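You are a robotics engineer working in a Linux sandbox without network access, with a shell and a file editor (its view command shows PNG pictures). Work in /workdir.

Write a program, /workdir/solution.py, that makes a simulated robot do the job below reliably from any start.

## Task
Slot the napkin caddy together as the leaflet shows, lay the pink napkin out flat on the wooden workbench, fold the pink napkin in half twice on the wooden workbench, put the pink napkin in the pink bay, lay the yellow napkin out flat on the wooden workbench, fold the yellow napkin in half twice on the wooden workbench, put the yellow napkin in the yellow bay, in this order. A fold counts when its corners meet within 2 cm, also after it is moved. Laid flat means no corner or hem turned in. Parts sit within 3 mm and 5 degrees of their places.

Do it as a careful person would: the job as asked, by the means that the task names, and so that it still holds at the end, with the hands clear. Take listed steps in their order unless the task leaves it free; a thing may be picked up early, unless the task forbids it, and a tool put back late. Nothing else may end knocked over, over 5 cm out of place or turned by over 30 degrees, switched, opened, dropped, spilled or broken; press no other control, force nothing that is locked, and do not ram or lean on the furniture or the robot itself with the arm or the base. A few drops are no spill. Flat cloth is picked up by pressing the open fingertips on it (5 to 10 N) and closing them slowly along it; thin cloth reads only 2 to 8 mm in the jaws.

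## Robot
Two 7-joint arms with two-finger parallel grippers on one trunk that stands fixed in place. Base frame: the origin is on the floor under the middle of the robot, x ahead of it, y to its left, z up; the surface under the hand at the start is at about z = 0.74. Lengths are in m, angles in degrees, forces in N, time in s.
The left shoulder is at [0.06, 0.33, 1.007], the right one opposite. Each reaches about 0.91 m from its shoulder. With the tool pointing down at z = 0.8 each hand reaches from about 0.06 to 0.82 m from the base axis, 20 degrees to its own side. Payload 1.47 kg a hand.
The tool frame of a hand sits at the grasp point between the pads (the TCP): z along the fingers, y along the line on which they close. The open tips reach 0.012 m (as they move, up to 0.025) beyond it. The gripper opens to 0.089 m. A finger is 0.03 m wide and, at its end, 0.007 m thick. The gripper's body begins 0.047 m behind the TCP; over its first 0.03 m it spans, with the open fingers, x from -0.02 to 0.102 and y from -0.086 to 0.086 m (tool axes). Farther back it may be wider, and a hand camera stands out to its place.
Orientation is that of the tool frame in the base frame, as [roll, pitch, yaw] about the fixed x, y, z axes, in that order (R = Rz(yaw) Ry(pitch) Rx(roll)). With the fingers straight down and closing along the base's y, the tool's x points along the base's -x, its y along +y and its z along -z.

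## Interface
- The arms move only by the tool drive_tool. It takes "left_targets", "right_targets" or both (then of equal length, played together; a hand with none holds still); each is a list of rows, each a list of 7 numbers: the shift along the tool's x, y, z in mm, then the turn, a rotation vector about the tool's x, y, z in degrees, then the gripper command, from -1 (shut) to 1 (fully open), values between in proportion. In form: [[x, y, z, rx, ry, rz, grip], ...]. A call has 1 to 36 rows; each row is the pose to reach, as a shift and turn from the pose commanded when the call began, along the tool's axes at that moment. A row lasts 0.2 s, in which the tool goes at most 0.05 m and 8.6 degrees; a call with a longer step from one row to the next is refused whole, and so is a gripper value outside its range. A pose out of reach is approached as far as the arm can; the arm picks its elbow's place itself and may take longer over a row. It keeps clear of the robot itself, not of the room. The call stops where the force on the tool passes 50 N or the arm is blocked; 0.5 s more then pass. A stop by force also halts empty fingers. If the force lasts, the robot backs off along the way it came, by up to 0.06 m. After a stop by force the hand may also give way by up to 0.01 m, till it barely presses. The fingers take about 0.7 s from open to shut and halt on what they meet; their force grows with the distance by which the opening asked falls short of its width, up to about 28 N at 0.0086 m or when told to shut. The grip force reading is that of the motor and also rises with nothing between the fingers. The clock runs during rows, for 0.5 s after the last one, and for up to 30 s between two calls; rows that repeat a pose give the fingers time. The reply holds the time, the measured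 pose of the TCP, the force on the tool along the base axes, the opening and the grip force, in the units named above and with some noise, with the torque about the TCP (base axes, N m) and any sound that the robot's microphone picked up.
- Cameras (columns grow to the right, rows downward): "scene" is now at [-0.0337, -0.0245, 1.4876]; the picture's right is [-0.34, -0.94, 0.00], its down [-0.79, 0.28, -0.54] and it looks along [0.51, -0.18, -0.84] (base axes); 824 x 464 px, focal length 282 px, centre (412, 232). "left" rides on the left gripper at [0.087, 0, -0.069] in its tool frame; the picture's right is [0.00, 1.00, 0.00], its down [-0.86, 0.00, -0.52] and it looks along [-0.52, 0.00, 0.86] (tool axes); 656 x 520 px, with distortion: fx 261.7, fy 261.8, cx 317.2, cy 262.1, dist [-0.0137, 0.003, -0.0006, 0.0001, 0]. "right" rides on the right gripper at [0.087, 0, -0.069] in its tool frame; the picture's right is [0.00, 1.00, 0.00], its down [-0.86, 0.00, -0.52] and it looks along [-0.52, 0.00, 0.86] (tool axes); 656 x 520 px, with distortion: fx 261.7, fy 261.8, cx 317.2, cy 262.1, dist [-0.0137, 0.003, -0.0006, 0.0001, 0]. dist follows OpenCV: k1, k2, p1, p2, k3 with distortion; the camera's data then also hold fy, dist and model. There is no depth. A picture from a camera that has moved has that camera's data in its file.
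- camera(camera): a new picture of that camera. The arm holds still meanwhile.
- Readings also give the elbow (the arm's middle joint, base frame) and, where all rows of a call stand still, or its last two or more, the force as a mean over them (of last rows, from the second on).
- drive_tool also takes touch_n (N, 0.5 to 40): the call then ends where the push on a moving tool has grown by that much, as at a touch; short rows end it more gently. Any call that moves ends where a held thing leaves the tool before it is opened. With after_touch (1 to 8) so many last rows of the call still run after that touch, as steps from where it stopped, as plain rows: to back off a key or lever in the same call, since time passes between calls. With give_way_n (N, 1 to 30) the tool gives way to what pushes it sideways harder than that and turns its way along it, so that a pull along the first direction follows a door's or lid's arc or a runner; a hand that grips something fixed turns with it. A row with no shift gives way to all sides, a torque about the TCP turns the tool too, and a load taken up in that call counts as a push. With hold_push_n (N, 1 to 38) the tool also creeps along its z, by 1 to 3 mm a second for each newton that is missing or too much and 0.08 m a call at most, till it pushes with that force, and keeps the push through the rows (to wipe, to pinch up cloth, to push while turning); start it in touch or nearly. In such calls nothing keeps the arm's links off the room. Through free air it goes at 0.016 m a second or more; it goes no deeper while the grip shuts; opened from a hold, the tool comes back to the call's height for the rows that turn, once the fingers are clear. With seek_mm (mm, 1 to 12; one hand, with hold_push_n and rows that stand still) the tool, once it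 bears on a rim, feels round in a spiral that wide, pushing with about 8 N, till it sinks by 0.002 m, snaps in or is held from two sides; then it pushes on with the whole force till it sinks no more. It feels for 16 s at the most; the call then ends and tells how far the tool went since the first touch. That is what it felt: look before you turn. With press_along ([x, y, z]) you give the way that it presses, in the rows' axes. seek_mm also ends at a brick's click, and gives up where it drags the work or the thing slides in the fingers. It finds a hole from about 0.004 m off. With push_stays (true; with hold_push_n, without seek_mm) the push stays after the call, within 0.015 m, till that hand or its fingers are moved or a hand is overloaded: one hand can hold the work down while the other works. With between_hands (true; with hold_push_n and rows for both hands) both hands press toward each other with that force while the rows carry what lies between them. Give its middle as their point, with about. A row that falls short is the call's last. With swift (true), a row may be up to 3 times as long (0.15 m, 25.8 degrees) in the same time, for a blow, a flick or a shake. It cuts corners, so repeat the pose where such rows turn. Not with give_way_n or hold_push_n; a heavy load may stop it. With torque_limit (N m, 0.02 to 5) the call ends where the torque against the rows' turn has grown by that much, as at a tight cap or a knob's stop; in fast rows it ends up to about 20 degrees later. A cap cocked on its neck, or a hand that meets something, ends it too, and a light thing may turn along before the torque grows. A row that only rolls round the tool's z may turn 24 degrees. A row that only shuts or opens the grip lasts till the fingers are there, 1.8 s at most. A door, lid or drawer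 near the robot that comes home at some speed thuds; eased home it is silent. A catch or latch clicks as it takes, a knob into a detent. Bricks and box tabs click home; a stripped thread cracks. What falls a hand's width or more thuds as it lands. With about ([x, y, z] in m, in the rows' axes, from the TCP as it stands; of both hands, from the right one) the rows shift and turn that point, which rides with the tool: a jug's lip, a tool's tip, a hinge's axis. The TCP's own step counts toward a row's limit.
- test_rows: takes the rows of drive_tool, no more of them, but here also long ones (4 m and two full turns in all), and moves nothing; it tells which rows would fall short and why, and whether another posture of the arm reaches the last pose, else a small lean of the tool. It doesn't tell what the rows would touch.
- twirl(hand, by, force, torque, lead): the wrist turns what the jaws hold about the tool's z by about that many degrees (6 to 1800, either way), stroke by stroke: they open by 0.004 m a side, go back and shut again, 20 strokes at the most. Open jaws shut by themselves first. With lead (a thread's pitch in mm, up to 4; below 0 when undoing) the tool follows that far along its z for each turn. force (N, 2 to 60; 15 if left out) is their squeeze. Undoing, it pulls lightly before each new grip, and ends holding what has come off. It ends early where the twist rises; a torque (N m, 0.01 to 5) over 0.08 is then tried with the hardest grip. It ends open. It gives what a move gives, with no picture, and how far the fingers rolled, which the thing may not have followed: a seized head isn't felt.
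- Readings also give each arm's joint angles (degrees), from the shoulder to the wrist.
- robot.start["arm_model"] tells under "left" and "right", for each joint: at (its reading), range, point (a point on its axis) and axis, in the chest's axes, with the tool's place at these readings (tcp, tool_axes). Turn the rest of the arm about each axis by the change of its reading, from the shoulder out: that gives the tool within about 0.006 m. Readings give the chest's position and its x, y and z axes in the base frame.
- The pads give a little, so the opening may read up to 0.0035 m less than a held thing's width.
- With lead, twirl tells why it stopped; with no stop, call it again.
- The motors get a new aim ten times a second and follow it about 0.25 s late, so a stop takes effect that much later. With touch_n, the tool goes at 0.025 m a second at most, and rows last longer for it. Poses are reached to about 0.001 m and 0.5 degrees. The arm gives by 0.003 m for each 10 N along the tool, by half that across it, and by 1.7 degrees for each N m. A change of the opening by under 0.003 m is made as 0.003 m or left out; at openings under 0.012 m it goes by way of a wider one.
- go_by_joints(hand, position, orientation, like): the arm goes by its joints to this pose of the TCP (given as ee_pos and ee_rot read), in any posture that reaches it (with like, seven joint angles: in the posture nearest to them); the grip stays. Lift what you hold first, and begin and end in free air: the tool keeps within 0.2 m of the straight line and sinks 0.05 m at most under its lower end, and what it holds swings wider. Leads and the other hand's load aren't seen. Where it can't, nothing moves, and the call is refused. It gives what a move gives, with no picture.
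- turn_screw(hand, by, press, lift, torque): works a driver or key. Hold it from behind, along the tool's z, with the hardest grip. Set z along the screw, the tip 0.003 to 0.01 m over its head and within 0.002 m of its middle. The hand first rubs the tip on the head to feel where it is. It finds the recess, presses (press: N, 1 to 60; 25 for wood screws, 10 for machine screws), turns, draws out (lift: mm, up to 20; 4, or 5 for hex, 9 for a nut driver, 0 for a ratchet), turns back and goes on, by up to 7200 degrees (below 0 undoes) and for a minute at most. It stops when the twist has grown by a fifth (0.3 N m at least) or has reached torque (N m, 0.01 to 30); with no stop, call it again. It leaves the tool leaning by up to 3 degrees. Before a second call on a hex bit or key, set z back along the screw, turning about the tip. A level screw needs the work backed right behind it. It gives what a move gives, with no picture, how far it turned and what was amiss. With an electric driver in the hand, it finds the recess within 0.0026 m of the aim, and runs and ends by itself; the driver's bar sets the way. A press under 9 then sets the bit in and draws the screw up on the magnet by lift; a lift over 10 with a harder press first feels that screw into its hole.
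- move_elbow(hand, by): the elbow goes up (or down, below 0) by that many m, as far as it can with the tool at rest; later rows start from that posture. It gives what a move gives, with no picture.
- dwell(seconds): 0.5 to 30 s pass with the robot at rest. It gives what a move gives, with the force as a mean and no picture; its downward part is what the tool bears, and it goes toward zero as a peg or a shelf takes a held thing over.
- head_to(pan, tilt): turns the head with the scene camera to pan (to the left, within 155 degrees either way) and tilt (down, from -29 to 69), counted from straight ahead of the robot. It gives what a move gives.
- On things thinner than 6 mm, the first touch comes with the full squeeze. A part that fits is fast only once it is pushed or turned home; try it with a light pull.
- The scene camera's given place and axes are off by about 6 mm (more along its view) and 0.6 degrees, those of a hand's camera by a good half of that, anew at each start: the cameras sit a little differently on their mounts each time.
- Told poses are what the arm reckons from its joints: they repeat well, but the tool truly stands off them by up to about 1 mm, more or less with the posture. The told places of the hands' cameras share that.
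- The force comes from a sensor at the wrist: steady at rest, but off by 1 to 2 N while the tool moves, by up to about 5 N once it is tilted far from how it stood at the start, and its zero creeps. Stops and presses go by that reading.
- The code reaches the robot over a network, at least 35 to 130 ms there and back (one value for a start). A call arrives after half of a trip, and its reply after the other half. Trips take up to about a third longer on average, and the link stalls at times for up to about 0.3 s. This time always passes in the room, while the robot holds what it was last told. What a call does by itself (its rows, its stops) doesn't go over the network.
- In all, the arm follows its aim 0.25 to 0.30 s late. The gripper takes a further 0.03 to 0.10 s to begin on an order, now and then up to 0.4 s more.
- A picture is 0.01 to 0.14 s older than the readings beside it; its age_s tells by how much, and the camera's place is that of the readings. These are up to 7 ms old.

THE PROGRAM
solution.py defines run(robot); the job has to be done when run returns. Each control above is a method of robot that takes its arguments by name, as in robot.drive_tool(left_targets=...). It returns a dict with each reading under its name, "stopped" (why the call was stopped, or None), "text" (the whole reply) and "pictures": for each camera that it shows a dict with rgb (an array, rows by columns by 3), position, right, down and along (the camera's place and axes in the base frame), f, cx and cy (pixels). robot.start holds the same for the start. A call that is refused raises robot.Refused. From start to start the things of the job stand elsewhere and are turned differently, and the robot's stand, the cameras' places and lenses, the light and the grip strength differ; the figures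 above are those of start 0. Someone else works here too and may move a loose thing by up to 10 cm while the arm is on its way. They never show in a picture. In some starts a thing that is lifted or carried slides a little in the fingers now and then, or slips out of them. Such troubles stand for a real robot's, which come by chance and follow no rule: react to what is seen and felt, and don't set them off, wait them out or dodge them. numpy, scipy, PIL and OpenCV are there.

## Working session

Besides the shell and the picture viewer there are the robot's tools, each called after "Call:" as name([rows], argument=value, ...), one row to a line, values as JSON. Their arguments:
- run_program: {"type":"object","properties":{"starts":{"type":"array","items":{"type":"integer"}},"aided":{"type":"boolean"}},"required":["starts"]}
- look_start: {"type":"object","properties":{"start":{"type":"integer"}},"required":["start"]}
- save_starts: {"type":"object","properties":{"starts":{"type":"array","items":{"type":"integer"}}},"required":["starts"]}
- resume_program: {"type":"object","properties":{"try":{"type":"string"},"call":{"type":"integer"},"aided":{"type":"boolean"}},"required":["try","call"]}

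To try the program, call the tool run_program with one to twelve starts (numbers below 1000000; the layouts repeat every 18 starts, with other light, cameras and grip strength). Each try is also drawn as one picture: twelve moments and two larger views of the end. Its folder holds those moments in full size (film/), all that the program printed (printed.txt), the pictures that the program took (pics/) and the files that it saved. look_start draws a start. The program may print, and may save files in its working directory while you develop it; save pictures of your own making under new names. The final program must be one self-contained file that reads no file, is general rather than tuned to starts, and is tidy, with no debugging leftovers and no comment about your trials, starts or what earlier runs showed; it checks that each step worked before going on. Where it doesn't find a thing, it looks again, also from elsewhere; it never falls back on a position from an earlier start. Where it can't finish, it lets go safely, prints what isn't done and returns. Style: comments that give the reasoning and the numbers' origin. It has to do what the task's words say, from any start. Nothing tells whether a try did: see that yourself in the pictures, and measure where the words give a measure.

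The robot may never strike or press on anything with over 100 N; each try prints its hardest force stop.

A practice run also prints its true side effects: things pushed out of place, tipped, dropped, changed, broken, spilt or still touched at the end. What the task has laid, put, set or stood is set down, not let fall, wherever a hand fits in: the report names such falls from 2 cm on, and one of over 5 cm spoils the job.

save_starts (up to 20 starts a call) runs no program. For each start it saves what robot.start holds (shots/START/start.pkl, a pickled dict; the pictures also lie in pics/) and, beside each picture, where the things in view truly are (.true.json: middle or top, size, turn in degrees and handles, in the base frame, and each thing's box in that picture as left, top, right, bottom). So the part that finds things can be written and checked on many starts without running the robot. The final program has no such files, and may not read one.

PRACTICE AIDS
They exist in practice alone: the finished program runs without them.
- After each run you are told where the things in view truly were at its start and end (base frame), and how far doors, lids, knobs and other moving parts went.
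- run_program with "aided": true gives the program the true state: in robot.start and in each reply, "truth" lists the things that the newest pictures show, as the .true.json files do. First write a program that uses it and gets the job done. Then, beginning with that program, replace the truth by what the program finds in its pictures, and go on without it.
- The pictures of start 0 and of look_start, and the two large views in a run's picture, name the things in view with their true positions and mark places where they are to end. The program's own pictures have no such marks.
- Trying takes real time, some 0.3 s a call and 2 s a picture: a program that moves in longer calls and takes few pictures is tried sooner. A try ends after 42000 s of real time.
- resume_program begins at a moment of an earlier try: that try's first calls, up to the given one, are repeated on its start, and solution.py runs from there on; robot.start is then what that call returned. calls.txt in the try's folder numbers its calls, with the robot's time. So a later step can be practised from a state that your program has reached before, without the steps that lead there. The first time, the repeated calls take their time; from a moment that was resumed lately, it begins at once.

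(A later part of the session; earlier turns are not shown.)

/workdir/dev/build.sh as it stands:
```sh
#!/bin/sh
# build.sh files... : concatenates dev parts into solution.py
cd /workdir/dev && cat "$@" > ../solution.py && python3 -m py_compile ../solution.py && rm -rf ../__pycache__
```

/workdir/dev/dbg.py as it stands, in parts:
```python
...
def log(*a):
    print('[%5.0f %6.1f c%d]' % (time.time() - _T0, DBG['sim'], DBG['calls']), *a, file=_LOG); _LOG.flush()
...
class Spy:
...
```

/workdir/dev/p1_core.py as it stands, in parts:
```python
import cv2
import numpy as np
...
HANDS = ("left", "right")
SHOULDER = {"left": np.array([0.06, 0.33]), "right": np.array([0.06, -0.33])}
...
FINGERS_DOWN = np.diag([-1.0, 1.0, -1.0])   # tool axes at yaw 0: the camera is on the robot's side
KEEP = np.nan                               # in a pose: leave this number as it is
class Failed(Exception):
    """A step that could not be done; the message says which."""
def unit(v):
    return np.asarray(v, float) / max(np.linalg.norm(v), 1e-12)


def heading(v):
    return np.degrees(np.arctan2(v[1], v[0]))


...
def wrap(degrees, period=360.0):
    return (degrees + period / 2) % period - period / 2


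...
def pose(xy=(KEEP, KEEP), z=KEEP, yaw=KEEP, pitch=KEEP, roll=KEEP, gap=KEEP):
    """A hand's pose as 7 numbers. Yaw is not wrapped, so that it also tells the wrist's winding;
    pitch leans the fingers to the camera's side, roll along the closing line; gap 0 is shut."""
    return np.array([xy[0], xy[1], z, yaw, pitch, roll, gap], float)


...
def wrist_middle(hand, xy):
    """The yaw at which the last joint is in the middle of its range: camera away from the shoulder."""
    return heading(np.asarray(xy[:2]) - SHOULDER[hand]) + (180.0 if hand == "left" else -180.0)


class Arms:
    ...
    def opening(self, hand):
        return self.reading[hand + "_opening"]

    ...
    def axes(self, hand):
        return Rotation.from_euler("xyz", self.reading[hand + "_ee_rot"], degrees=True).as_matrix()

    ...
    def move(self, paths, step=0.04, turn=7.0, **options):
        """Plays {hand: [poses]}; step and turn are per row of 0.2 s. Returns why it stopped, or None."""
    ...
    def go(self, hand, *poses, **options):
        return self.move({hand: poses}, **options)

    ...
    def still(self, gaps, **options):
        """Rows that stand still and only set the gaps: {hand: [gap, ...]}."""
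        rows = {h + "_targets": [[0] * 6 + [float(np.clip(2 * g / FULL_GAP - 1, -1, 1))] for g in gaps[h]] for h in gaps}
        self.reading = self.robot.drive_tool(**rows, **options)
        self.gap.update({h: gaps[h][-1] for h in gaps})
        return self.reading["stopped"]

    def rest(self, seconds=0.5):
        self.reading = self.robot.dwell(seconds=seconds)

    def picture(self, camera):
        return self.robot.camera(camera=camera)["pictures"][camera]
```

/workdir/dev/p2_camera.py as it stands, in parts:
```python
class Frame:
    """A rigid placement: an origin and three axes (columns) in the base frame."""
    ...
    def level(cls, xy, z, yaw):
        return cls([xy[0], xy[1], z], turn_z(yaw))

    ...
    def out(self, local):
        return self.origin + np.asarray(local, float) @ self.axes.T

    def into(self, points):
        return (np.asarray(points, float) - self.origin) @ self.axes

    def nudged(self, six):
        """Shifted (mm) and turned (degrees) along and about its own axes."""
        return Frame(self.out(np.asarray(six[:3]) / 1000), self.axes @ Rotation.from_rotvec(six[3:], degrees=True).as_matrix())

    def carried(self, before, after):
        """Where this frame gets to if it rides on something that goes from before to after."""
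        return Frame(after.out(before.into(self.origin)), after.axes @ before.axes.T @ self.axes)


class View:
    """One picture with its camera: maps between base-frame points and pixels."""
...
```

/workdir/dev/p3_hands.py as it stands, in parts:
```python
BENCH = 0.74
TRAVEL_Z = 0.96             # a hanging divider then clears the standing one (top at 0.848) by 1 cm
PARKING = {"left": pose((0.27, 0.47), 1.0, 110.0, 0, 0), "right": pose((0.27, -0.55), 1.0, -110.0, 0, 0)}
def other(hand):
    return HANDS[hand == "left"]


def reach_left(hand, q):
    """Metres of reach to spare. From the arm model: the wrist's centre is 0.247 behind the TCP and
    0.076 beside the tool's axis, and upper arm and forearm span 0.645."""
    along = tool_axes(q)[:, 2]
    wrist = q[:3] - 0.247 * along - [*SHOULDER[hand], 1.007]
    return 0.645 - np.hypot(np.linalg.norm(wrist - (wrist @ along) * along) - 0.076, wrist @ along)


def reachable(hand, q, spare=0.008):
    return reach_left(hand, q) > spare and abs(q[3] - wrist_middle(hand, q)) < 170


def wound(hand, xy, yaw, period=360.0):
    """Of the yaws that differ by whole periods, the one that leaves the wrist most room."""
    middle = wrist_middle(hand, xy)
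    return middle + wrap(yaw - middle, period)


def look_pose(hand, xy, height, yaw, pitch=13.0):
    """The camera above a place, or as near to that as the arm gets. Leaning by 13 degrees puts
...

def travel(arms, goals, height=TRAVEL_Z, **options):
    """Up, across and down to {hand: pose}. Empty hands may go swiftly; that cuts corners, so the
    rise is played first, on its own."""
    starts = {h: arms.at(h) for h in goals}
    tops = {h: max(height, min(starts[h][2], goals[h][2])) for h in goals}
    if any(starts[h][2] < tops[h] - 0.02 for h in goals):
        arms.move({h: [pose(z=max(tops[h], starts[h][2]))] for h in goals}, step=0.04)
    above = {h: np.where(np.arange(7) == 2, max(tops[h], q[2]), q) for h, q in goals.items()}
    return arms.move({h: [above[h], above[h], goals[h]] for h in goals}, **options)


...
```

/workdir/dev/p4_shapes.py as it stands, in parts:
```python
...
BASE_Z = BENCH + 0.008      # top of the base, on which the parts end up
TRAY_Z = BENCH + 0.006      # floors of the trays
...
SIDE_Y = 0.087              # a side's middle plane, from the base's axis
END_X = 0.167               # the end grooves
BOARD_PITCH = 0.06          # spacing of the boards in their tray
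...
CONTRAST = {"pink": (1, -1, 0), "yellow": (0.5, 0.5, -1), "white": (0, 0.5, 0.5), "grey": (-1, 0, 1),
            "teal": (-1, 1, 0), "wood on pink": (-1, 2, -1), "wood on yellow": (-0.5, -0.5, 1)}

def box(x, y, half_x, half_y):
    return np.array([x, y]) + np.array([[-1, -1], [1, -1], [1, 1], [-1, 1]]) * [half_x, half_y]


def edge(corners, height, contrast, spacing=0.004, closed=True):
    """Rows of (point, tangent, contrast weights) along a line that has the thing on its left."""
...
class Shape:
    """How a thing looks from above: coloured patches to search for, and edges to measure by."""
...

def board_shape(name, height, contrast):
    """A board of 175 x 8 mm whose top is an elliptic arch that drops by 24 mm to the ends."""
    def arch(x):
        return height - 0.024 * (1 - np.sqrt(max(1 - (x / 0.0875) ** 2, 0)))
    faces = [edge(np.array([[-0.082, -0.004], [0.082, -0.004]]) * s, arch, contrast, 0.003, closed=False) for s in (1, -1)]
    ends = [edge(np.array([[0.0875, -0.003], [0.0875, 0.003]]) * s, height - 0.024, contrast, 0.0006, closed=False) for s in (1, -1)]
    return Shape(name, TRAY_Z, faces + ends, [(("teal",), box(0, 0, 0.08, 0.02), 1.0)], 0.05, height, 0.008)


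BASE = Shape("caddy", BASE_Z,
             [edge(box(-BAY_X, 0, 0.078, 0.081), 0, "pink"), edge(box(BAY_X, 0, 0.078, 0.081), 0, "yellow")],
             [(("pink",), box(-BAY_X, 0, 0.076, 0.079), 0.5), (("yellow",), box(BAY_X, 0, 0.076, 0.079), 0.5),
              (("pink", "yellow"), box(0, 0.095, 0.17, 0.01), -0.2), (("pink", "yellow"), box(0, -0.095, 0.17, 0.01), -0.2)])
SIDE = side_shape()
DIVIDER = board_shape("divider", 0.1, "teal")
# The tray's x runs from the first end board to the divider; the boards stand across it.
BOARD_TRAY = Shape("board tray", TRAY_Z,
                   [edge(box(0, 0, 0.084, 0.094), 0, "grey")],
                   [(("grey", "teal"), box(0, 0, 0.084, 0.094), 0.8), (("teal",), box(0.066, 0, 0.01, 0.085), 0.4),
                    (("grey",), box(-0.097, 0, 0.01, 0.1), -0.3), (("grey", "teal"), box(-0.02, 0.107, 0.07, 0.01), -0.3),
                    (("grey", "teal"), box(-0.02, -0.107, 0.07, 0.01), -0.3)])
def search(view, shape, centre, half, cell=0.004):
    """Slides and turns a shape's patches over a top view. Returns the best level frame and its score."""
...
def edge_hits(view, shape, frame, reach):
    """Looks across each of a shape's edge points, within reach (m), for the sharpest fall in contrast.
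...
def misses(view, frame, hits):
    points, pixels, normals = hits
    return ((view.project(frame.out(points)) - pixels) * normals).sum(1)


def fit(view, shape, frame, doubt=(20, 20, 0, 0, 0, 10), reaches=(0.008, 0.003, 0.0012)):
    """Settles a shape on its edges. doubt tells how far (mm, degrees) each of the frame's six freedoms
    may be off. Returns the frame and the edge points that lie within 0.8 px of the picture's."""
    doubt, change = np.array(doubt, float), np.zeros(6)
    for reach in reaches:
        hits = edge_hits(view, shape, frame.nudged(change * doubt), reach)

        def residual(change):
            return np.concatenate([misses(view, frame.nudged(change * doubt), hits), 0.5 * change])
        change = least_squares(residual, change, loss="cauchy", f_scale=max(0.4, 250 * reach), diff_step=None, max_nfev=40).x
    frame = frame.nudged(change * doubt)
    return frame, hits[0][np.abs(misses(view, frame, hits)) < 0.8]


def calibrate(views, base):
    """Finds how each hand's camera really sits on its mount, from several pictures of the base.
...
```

View /workdir/dev/v.png

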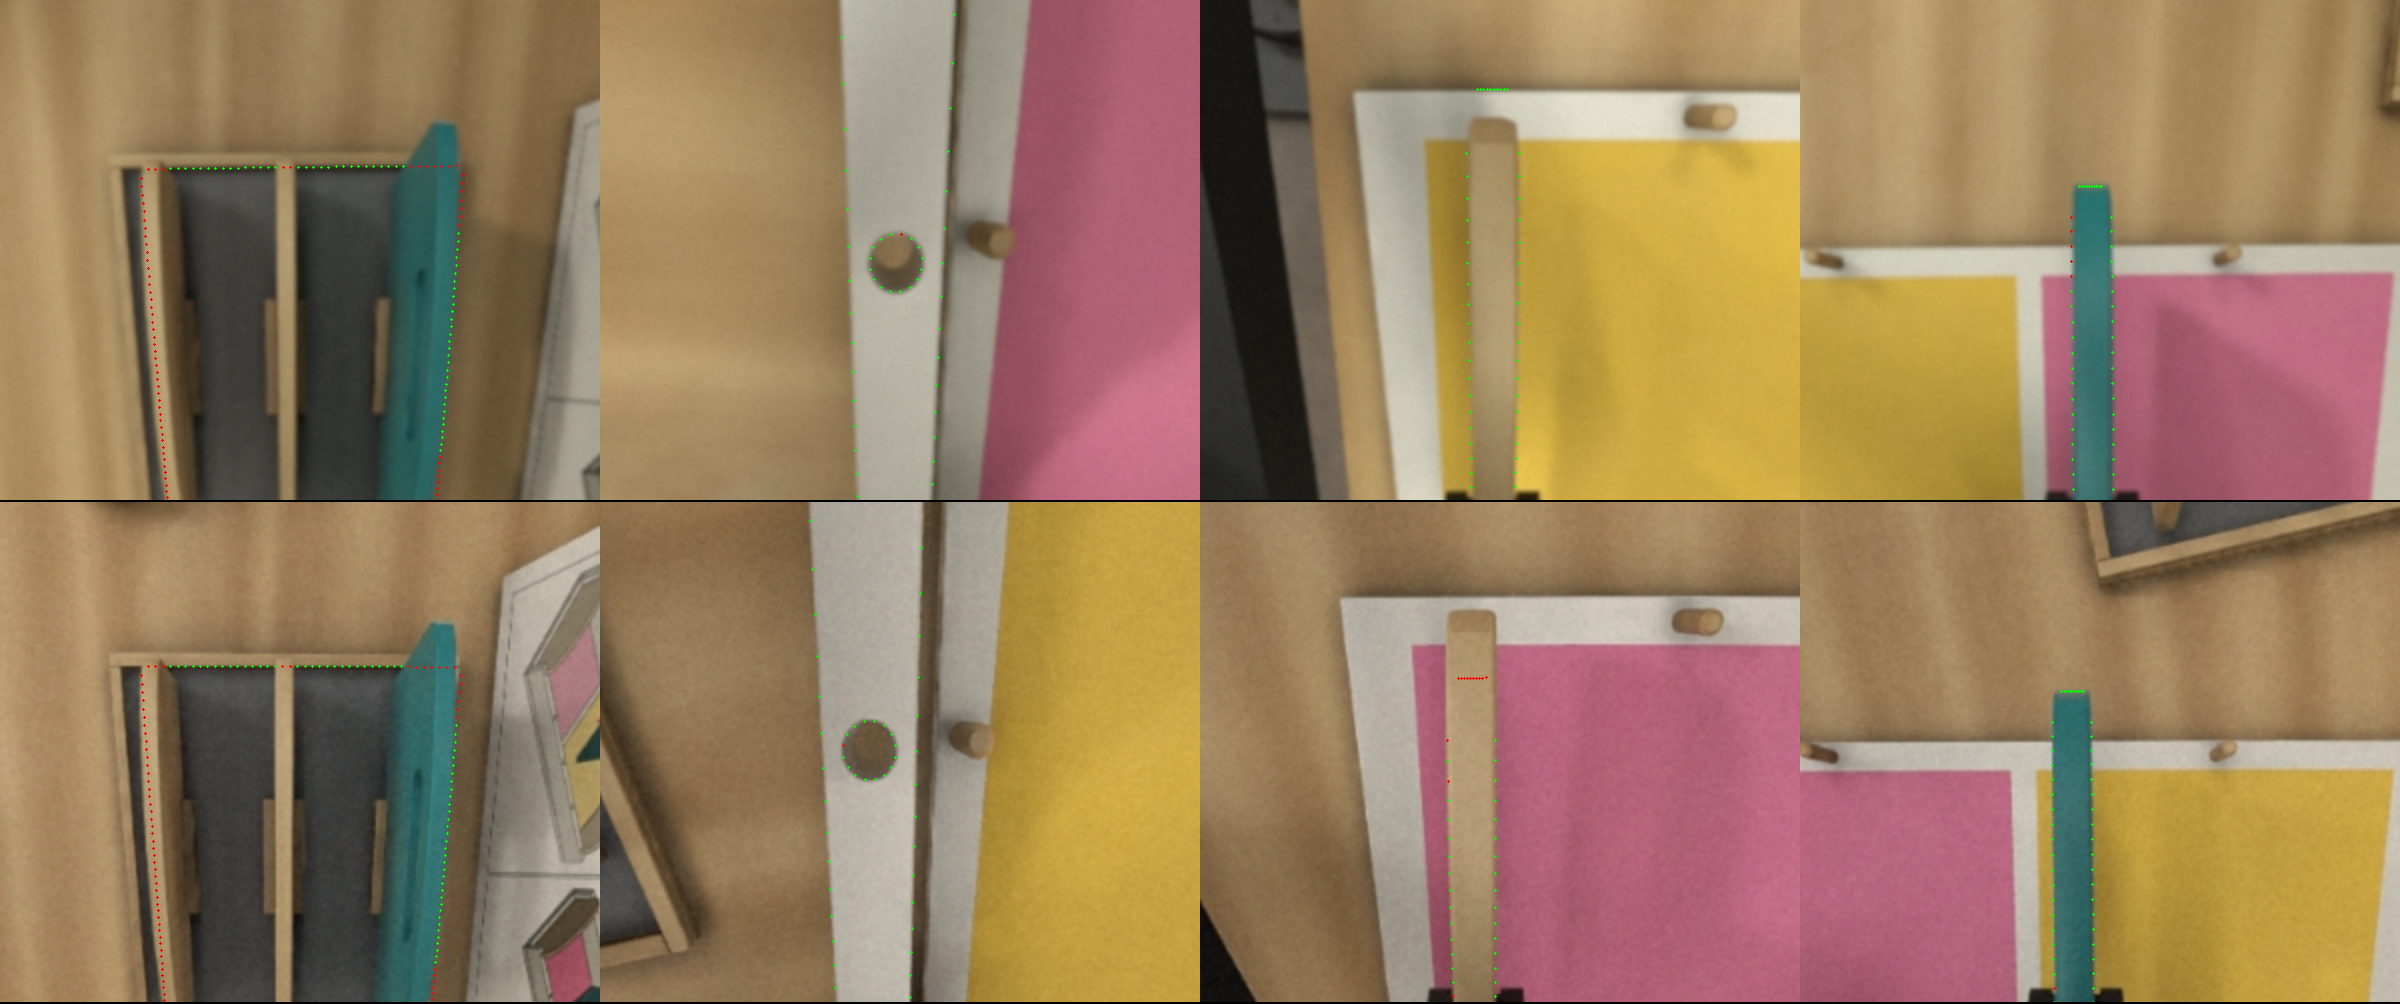

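```bash
cd /workdir && python3 - <<'E'
s=open('dev/p4_shapes.py').read()
a=s.index("def board_shape"); b=s.index("BASE = Shape")
s=s[:a]+'''def board_shape(name, height, contrast, in_tray=False):
    """A board of 175 x 8 mm whose top is an elliptic arch that drops by 24 mm to the ends.
    In the tray its ends are lost against the rim, so the floor's edges stand in for them."""
    def arch(x):
        return height - 0.024 * (1 - np.sqrt(max(1 - (x / 0.0875) ** 2, 0)))

    def both(start, stop, *style):
        return [edge(np.array([start, stop]) * s, *style, closed=False) for s in (1, -1)]
    faces = both([-0.082, -0.004], [0.082, -0.004], arch, contrast, 0.003)
    if in_tray:
        ends = both([0.094, -0.022], [0.094, 0.022], 0, "grey", 0.003)
    else:
        ends = both([0.0875, -0.003], [0.0875, 0.003], height - 0.024, contrast, 0.0006)
    patches = [(("teal",), box(0, 0, 0.08, 0.02), 1.0)]         # only the divider is ever searched for by itself
    return Shape(name, TRAY_Z, faces + ends, patches, 0.05, height, 0.008)


'''+s[b:]
s=s.replace('DIVIDER = board_shape("divider", 0.1, "teal")\n','DIVIDER = board_shape("divider", 0.1, "teal", in_tray=True)\nEND_BOARD = board_shape("end board", 0.06, "wood on grey", in_tray=True)\n')
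s=s.replace('''"teal": (-1, 1, 0), "wood on pink"''','''"teal": (-1, 1, 0), "wood on grey": (1, 0, -1), "wood on pink"''')
s=s.replace('''box(0, 0, 0.084, 0.094), 0.8), (("teal",), box(0.066, 0, 0.01, 0.085), 0.4),
                    (("grey",), box(-0.097''','''box(0, 0, 0.082, 0.094), 0.8), (("teal",), box(0.072, 0, 0.012, 0.085), 0.4),
                    (("grey",), box(-0.095''')
s=s.replace(", diff_step=None","")
open('dev/p4_shapes.py','w').write(s)
s=open('dev/p3_hands.py').read()
s=s.replace("TRAVEL_Z = 0.96             # a hanging divider then clears the standing one (top at 0.848) by 1 cm","TRAVEL_Z = 0.93             # a board in the hand then clears the divider's top (0.848) by 15 mm")
s=s[:s.index("def travel(")]+'''class Worker(Arms):
    """The arms with their cameras, and what has been learnt about the bench so far."""

    def __init__(self, robot):
        super().__init__(robot)
        self.mounts = {camera: np.zeros(6) for camera in (*HANDS, "scene")}
        self.parked = set()

    def tool(self, hand):
        return Frame(self.at(hand)[:3], self.axes(hand))

    def view(self, camera):
        return View(self.picture(camera), camera, self.mounts[camera])

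    def travel(self, goals, height=TRAVEL_Z, loaded=False):
        """Up, across and down to {hand: pose}. Empty hands go swiftly; that cuts corners, so
        the rise is played on its own and the corner above the goal is repeated."""
        self.parked -= set(goals)
        starts = {h: self.at(h) for h in goals}
        if any(q[2] < height - 0.02 for q in starts.values()):
            stop = self.move({h: [pose(z=max(height, q[2]))] for h, q in starts.items()})
            if stop:
                return stop
        above = {h: np.where(np.arange(7) == 2, max(height, q[2]), q) for h, q in goals.items()}
        pace = {} if loaded else dict(step=0.06, turn=20.0, swift=True)
        return self.move({h: [above[h], above[h], goals[h], goals[h]] for h in goals}, **pace)

    def park(self, *hands):
        goals = {h: PARKING[h] for h in hands if h not in self.parked}
        if goals:
            self.travel(goals)
            self.parked |= set(goals)

    def look(self, hand, xy, height, yaw, pitch=13.0):
        """A picture from above a place, with the other hand out of the way."""
        self.park(other(hand))
        self.travel({hand: look_pose(hand, xy, height, yaw, pitch)}, height=0.9)
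        return self.view(hand)

    def settle(self, hand, goal, near=0.00025, square=0.12):
        """A move ends up to 1 mm and 0.5 degrees off, but the readings are ten times finer: so go again."""
        for _ in range(5):
            self.go(hand, goal, goal)
            off = self.at(hand) - goal
            if np.abs(off[:2]).max() < near and abs(off[3]) < square and np.abs(off[4:6]).max() < 2 * square:
                break
'''
open('dev/p3_hands.py','w').write(s)
E
cat > dev/p5_assembly.py <<'E'


BENCH_MIDDLE, BENCH_HALF = (0.55, -0.2), np.array([0.4, 0.8])      # all that the arms can work on
LOOKOUTS = [("right", (0.5, -0.3)), ("left", (0.5, 0.1)), ("right", (0.45, -0.65))]
OVER_PARTS = 0.89           # fingertips reach 0.025 lower, and the tallest part stands up to 0.848


def nearer_hand(xy):
    return min(HANDS, key=lambda h: np.linalg.norm(SHOULDER[h] - xy[:2]))


def places_to_try(worker, shape, last=None):
    """Where a thing may be: where it last was, else as the head sees it, else as the hands see it from high up."""
    if last is not None:
        yield last
    worker.park(*HANDS)
    yield search(worker.view("scene"), shape, BENCH_MIDDLE, BENCH_HALF, 0.005)[0]
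    for hand, xy in LOOKOUTS:
        found, score = search(worker.look(hand, xy, 0.42, wound(hand, xy, 180)), shape, xy, np.array([0.35, 0.5]))
        if score > 0.5:
            yield found


def from_above(worker, frame, height, hand=None):
    """A picture of a thing with its length across the picture, where the lens sees farthest."""
    hand = hand or nearer_hand(frame.xy)
    return worker.look(hand, frame.xy, height, wound(hand, frame.xy, frame.yaw + 90, 180))


def base_in(view, guess):
    """The base as this picture shows it, or None. It is searched for anew if it isn't at the guess."""
    for attempt in range(2):
        frame, points = fit(view, BASE, guess)
        # Of 316 edge points, a hand with a part in it still leaves over 130 in view, on both bays.
        if len(points) > 110 and min((points[:, 0] > 0).sum(), (points[:, 0] < 0).sum()) > 25:
            return frame
        if attempt == 0:
            guess, _ = search(view, BASE, guess.xy, 0.32)
    return None


def find_caddy(worker, hand=None):
    for guess in places_to_try(worker, BASE, worker.caddy):
        view = from_above(worker, guess, 0.3, hand)
        found = base_in(view, guess)
        if found is not None:
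            worker.caddy = found
            return view
    raise Failed("the caddy's base was not found")


def calibrate_cameras(worker):
    """Each hand looks at the base from four sides; if it is moved meanwhile, the pictures disagree."""
    for _ in range(3):
        find_caddy(worker)
        xy, views = worker.caddy.xy, []
        for hand, plan in (("left", ((90, 0.32), (20, 0.26), (90, 0.2), (170, 0.26))),
                           ("right", ((-90, 0.2), (-90, 0.34), (-180, 0.28), (-270, 0.28)))):
            views += [worker.look(hand, xy, height, yaw) for yaw, height in plan]
        base, mounts = calibrate(views, worker.caddy)
        if all(np.median(np.abs(misses(v, base, edge_hits(v, BASE, base, 0.004)))) < 0.6 for v in views):
            worker.mounts.update(mounts)
            worker.caddy = Frame.level(base.xy, BASE_Z, base.yaw)
            return
    raise Failed("the hand cameras could not be calibrated")


def find_side(worker):
    """A side that stands beside the base, with its grooves toward its frame's +y."""
    for guess in places_to_try(worker, SIDE, worker.last_seen.get(SIDE)):
        view = from_above(worker, guess, 0.28)
        guess, _ = search(view, SIDE, guess.xy, 0.3, 0.003)
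        frame, points = max((fit(view, SIDE, guess.nudged([0, 0, 0, 0, 0, turn])) for turn in (0, 180)), key=lambda f: len(f[1]))
        log('side', frame.origin, frame.yaw, len(points))
        if len(points) > 0.65 * len(SIDE.edges) and abs(worker.caddy.into(frame.origin)[1]) > SIDE_Y + 0.01:
            worker.last_seen[SIDE] = frame
            return frame
    raise Failed("a side was not found")


def board_in(view, shape, guess, reach):
    """A board that stands in its tray near the guess, or None. Its top must show on both faces."""
    frame, _ = fit(view, shape, guess, reaches=(reach, 0.005, 0.003))
    top = edge_hits(view, shape, frame, 0.003)[0]
    top = top[top[:, 2] > 0]
    log(shape.name, frame.origin, frame.yaw, (top[:, 1] > 0).sum(), (top[:, 1] < 0).sum())
    return frame if min((top[:, 1] > 0).sum(), (top[:, 1] < 0).sum()) > 12 else None


def find_board(worker, shape):
    """The divider, or the nearer of the end boards that are left in the tray."""
    for guess in places_to_try(worker, DIVIDER, worker.last_seen.get(DIVIDER)):
        xy = guess.xy - [BOARD_PITCH, 0]
        hand = nearer_hand(xy)
        view = worker.look(hand, xy, 0.34, wound(hand, xy, heading(xy - SHOULDER[hand])+180, 90) * 0 + (90 if hand == "left" else -90))
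        tray, score = search(view, BOARD_TRAY, xy, 0.25)
        log('tray', tray.origin, tray.yaw, score)
        if score < 0.65:
            continue
        slots = [tray.nudged([1000 * BOARD_PITCH * k, 0, 0, 0, 0, 90]) for k in (-1, 0, 1)]
        worker.last_seen[DIVIDER] = slots[2]
        for slot in slots[2:] if shape is DIVIDER else slots[:2]:
            view = worker.look(hand, slot.xy, 0.27, wound(hand, slot.xy, slot.yaw, 180) * 0 + wrap(slot.yaw - 90, 180) + (90 if hand == "left" else -90))
            frame = board_in(view, shape, slot, 0.018)
            if frame is not None:
                return frame
    raise Failed("the " + shape.name + " was not found")


def grip_pose(hand, shape, frame, flip, pitch, gap=0.0):
    """Over a part's middle, with the fingertips 20 mm down its faces."""
    return pose(frame.xy, frame.origin[2] + shape.height + 0.005, wound(hand, frame.xy, frame.yaw + flip), pitch, 0, gap)


def choose_grip(shape, source, targets):
    """The hand, way round and lean that reach both the part and one of its places, as upright as may be."""
    options = []
    for target, hand, flip, pitch in itertools.product(targets, HANDS, (0, 180), (0, 10, 20, 30, 40, 50)):
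        take, put = (grip_pose(hand, shape, frame, flip, pitch) for frame in (source, target))
        if all(reachable(hand, pose(q, z, *q[3:])) for q in (take, put) for z in (q[2], TRAVEL_Z)):
            winding = max(abs(q[3] - wrist_middle(hand, q)) for q in (take, put))
            spare = min(reach_left(hand, q) for q in (take, put))
            cost = pitch + abs(put[3] - take[3]) / 4 + winding / 20 - 200 * min(spare, 0.05)
            options.append((cost, len(options), (target, hand, flip, pitch)))
    if not options:
        raise Failed("no hand reaches both the " + shape.name + " and its place")
    return min(options)[2]


def holds(worker, hand, shape):
    return abs(worker.opening(hand) - shape.thickness) < 0.003


def take_part(worker, hand, shape, frame, flip, pitch):
    """Looks once more from just above, then grips. Returns the part's frame in the grip, or None."""
    worker.park(other(hand))
    grip = grip_pose(hand, shape, frame, flip, pitch, 0.03)
    worker.travel({hand: pose(grip, OVER_PARTS, *grip[3:])})
    view = worker.view(hand)
    if shape is SIDE:
        frame, points = fit(view, SIDE, frame)
        frame = frame if len(points) > 90 else None
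    else:
        frame = board_in(view, shape, frame, 0.008)
    if frame is None:
        return None
    grip = grip_pose(hand, shape, frame, flip, pitch, 0.03)
    worker.go(hand, pose(grip, OVER_PARTS, *grip[3:]))
    if not worker.go(hand, grip, step=0.01, touch_n=8):
        worker.settle(hand, grip, 0.0006, 0.4)
        worker.still({hand: [0, 0]})
        if holds(worker, hand, shape):
            return frame
    worker.still({hand: [0.03]})
    worker.go(hand, pose(z=OVER_PARTS))
    return None


def tool_pose(near, tool):
    """A tool frame as a pose, wound like the pose given."""
    yaw, pitch, roll = Rotation.from_matrix(tool.axes @ FINGERS_DOWN).as_euler("ZYX", degrees=True)
    return pose(tool.xy, tool.origin[2], near[3] + wrap(yaw - near[3]), pitch, -roll, 0)


def sight(worker, hand, shape, held, place):
    """Holds the part over a bay, where it stands out, and measures it and the base in one picture, so
    that the camera's own error drops out. held is the part as it would lie for the present tool pose.
    Returns the tool pose that seats the part."""
    for attempt in range(4):
        target = place(worker.caddy)
        seat = worker.tool(hand).carried(held, target)
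        middle = worker.caddy.into(target.origin)
        if shape is SIDE:
            spot, model = worker.caddy.out(middle * [1, 0.6, 1]), SIDE
        else:
            # The end under the camera has to be seen against the bay, not against a side.
            bay = 1 if middle[0] > 0 else -1
            spot = worker.caddy.out([bay * (0.13 if middle[0] else 0.04), 0, 0]) - 0.06 * np.append(unit(seat.axes[:2, 0]), 0)
            model = board_shape(shape.name, shape.height, "teal" if shape is DIVIDER else "wood on " + ("pink", "yellow")[bay > 0])
        over = Frame(seat.origin + spot - target.origin + [0, 0, 0.045], seat.axes)
        before, goal = worker.tool(hand), tool_pose(worker.at(hand), over)
        goal[3] = wound(hand, goal, goal[3])
        worker.travel({hand: goal}, height=(0.84 if shape is SIDE else TRAVEL_Z) if attempt or worker.at(hand)[2] > goal[2] + 0.01 or np.linalg.norm(before.xy - goal[:2]) > 0.12 else 0, loaded=True)
        worker.rest()
        if not holds(worker, hand, shape):
            return None
        held = held.carried(before, worker.tool(hand))
        view = worker.view(hand)
        base = base_in(view, worker.caddy)
        if base is None:
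            raise Failed("base lost")
        moved = np.linalg.norm(base.xy - worker.caddy.xy)
        log('base', (worker.caddy.into(base.origin) * 1000).round(2), base.yaw - worker.caddy.yaw)
        worker.caddy = base
        if moved > 0.015:
            continue
        doubt = (10, 1, 3, 0, 3, 0.5) if shape is SIDE else (10, 1, 0, 0, 0, 0.5)
        found, points = fit(view, model, held, doubt, (0.012, 0.003, 0.0012))
        log('held', (held.into(found.origin) * 1000).round(2), Rotation.from_matrix(held.axes.T @ found.axes).as_rotvec(degrees=True).round(2), len(points), (np.abs(points[:, 0]) > 0.087).sum())
        return found
    raise Failed("the base keeps moving")


def fit_part(worker, shape, source, places):
    """Takes a part and seats it at one of the places (functions of the base's frame)."""
    targets = [place(worker.caddy) for place in places]
    target, hand, flip, pitch = choose_grip(shape, source, targets)
    place = places[targets.index(target)]
    log('GRIP', shape.name, hand, flip, pitch)
    held = take_part(worker, hand, shape, source, flip, pitch)
    if held is None:
        return None
    before = worker.tool(hand)
    worker.go(hand, pose(z=worker.at(hand)[2] + 0.02), step=0.01)
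    for attempt in range(4):
        held = sight(worker, hand, shape, held.carried(before, worker.tool(hand)), place)
        if held is None:
            raise Failed("dropped")
        before = worker.tool(hand)
        seat = tool_pose(worker.at(hand), before.carried(held, place(worker.caddy)))
        rim = 0.024 if shape is SIDE else 0.032
        worker.go(hand, pose(seat, KEEP, *seat[3:]), step=0.03)
        worker.settle(hand, pose(seat, seat[2] + rim + 0.003, *seat[3:]))
        log('above', (worker.at(hand) - seat) * [1000, 1000, 1000, 1, 1, 1, 1])
        stop = worker.go(hand, pose(seat, seat[2] - 0.004, *seat[3:]), step=0.004, touch_n=10)
        log('down', (worker.at(hand) - seat) * [1000, 1000, 1000, 1, 1, 1, 1])
        if worker.at(hand)[2] - seat[2] < rim - 0.006:
            worker.still({hand: [0] * 6}, hold_push_n=20, press_along=list(worker.axes(hand).T @ [0, 0, -1]))
            log('pushed', (worker.at(hand) - seat) * [1000, 1000, 1000, 1, 1, 1, 1])
            break
        worker.view(hand)
        worker.go(hand, pose(z=seat[2] + 0.045))
    else:
        raise Failed("no fit")
    worker.still({hand: [0.03]})
    worker.go(hand, pose(z=seat[2] + 0.03))
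    worker.view(hand)
    worker.still({hand: [0]})
    worker.go(hand, pose(z=seat[2] + 0.01), step=0.004, touch_n=8)
    log('top', (worker.at(hand) - seat) * [1000, 1000, 1000, 1, 1, 1, 1])
    worker.go(hand, pose(z=OVER_PARTS + 0.01, gap=KEEP))
    return place


def assemble(worker):
    calibrate_cameras(worker)

    def at(x, y, yaw):
        return lambda base: base.nudged([1000 * x, 1000 * y, 0, 0, 0, yaw])
    for shape, spots in ((SIDE, [(0, -SIDE_Y, [0]), (0, SIDE_Y, [180])]), (END_BOARD, [(END_X, 0, [90, -90]), (-END_X, 0, [90, -90])]), (DIVIDER, [(0, 0, [90, -90])])):
        for attempt in range(6):
            source = find_side(worker) if shape is SIDE else find_board(worker, shape)
            places = {at(x, y, yaw): (x, y, yaws) for x, y, yaws in spots for yaw in yaws}
            done = fit_part(worker, shape, source, list(places))
            if done:
                spots.remove(places[done])
            if not spots:
                break
        else:
            raise Failed("no " + shape.name)
E
cat > dev/exp4.py <<'E'
def run(robot):
    robot=Spy(robot); w=Worker(robot); w.caddy=None; w.last_seen={}
    try: assemble(w)
    except Failed as e: print('FAILED',e)
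    w.park(*HANDS); w.view('scene')
E
sed -i 's/^import cv2$/import itertools\n\nimport cv2/' dev/p1_core.py
dev/build.sh p1_core.py p2_camera.py p3_hands.py p4_shapes.py p5_assembly.py dbg.py exp4.py
```

```text
(no output)
```

Call:
run_program(starts=[21,32], aided=true)

```text
start 21: the program ran to its end; ended at 195 s after 163 calls; force stops 0; side effects: caddy end0 is still touched; picture: runs/011_start21/film.png
truly, at the start (base frame, m): caddy side middle [0.553, -0.348, 0.762], turned -88.0 degrees; caddy side middle [0.551, -0.298, 0.762], turned 92.0 degrees; caddy end board middle [0.615, 0.111, 0.776], turned -90.0 degrees; caddy end board middle [0.675, 0.111, 0.776], turned -90.0 degrees; caddy divider middle [0.735, 0.111, 0.796], turned -90.0 degrees; pink napkin middle [0.47, 0.436, 0.76], its own corners [[0.451, 0.489, 0.741], [0.429, 0.393, 0.74], [0.532, 0.409, 0.741], [0.48, 0.537, 0.741]], 24% lying open; wooden workbench top [0.698, -0.21, 0.74], turned -90.0 degrees; pink bay top [0.439, -0.14, 0.748], turned -90.0 degrees; yellow napkin middle [0.668, 0.355, 0.759], its own corners [[0.716, 0.447, 0.756], [0.672, 0.395, 0.741], [0.582, 0.295, 0.741], [0.718, 0.369, 0.773]], 21% lying open; yellow bay top [0.606, -0.14, 0.748], turned -90.0 degrees; napkin caddy middle [0.523, -0.14, 0.756], turned -90.0 degrees
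truly, at the end (base frame, m): caddy side middle [0.524, -0.228, 0.764], turned -90.0 degrees; caddy side middle [0.524, -0.055, 0.764], turned 90.0 degrees; caddy end board middle [0.271, 0.47, 0.966], turned -70.0 degrees; caddy end board middle [0.674, 0.111, 0.776], turned -90.0 degrees; caddy divider middle [0.734, 0.111, 0.796], turned -90.0 degrees; pink napkin middle [0.47, 0.436, 0.76], its own corners [[0.451, 0.489, 0.741], [0.429, 0.393, 0.74], [0.532, 0.409, 0.741], [0.48, 0.537, 0.741]], 24% lying open; wooden workbench top [0.698, -0.21, 0.74], turned -90.0 degrees; pink bay top [0.44, -0.141, 0.748], turned -90.0 degrees; yellow napkin middle [0.668, 0.355, 0.759], its own corners [[0.716, 0.447, 0.756], [0.672, 0.395, 0.741], [0.582, 0.295, 0.741], [0.718, 0.369, 0.773]], 21% lying open; yellow bay top [0.607, -0.141, 0.748], turned -90.0 degrees; narrow tray middle [0.552, -0.32, 0.747], turned -89.0 degrees
FAILED no fit

start 32: the program ran to its end; ended at 114 s after 99 calls; force stops 0; side effects: caddy side1 is still touched; picture: runs/011_start32/film.png
truly, at the start (base frame, m): caddy side middle [0.517, -0.445, 0.762], turned -89.0 degrees; caddy side middle [0.517, -0.395, 0.762], turned 91.0 degrees; caddy end board middle [0.648, 0.022, 0.776], turned -103.0 degrees; caddy end board middle [0.706, 0.008, 0.776], turned -103.0 degrees; caddy divider middle [0.765, -0.005, 0.796], turned -103.0 degrees; pink napkin middle [0.451, 0.324, 0.758], its own corners [[0.44, 0.317, 0.744], [0.382, 0.256, 0.751], [0.488, 0.257, 0.741], [0.531, 0.432, 0.741]], 36% lying open; wooden workbench top [0.698, -0.31, 0.74], turned -90.0 degrees; pink bay top [0.439, -0.24, 0.748], turned -90.0 degrees; yellow napkin middle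 [0.725, 0.288, 0.755], its own corners [[0.774, 0.382, 0.755], [0.74, 0.326, 0.741], [0.639, 0.191, 0.741], [0.768, 0.342, 0.785]], 25% lying open; yellow bay top [0.606, -0.24, 0.748], turned -90.0 degrees; napkin caddy middle [0.523, -0.24, 0.756], turned -90.0 degrees; narrow tray middle [0.517, -0.42, 0.747], turned -89.0 degrees; board tray middle [0.706, 0.008, 0.751], turned -103.0 degrees
truly, at the end (base frame, m): caddy side middle [0.518, -0.445, 0.762], turned -89.0 degrees; caddy side middle [0.271, -0.55, 0.979], turned 160.0 degrees; caddy end board middle [0.648, 0.022, 0.776], turned -103.0 degrees; caddy end board middle [0.706, 0.008, 0.776], turned -103.0 degrees; caddy divider middle [0.765, -0.005, 0.796], turned -103.0 degrees; pink napkin middle [0.451, 0.324, 0.758], its own corners [[0.44, 0.317, 0.744], [0.382, 0.256, 0.751], [0.488, 0.257, 0.741], [0.531, 0.432, 0.741]], 36% lying open; wooden workbench top [0.698, -0.31, 0.74], turned -90.0 degrees; pink bay top [0.44, -0.24, 0.748], turned -90.0 degrees; yellow napkin middle [0.725, 0.288, 0.755], its own corners [[0.774, 0.382, 0.755], [0.74, 0.326, 0.741], [0.639, 0.191, 0.741], [0.768, 0.342, 0.785]], 25% lying open; yellow bay top [0.607, -0.24, 0.748], turned -90.0 degrees; narrow tray middle [0.517, -0.42, 0.747], turned -89.0 degrees
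FAILED no fit
```

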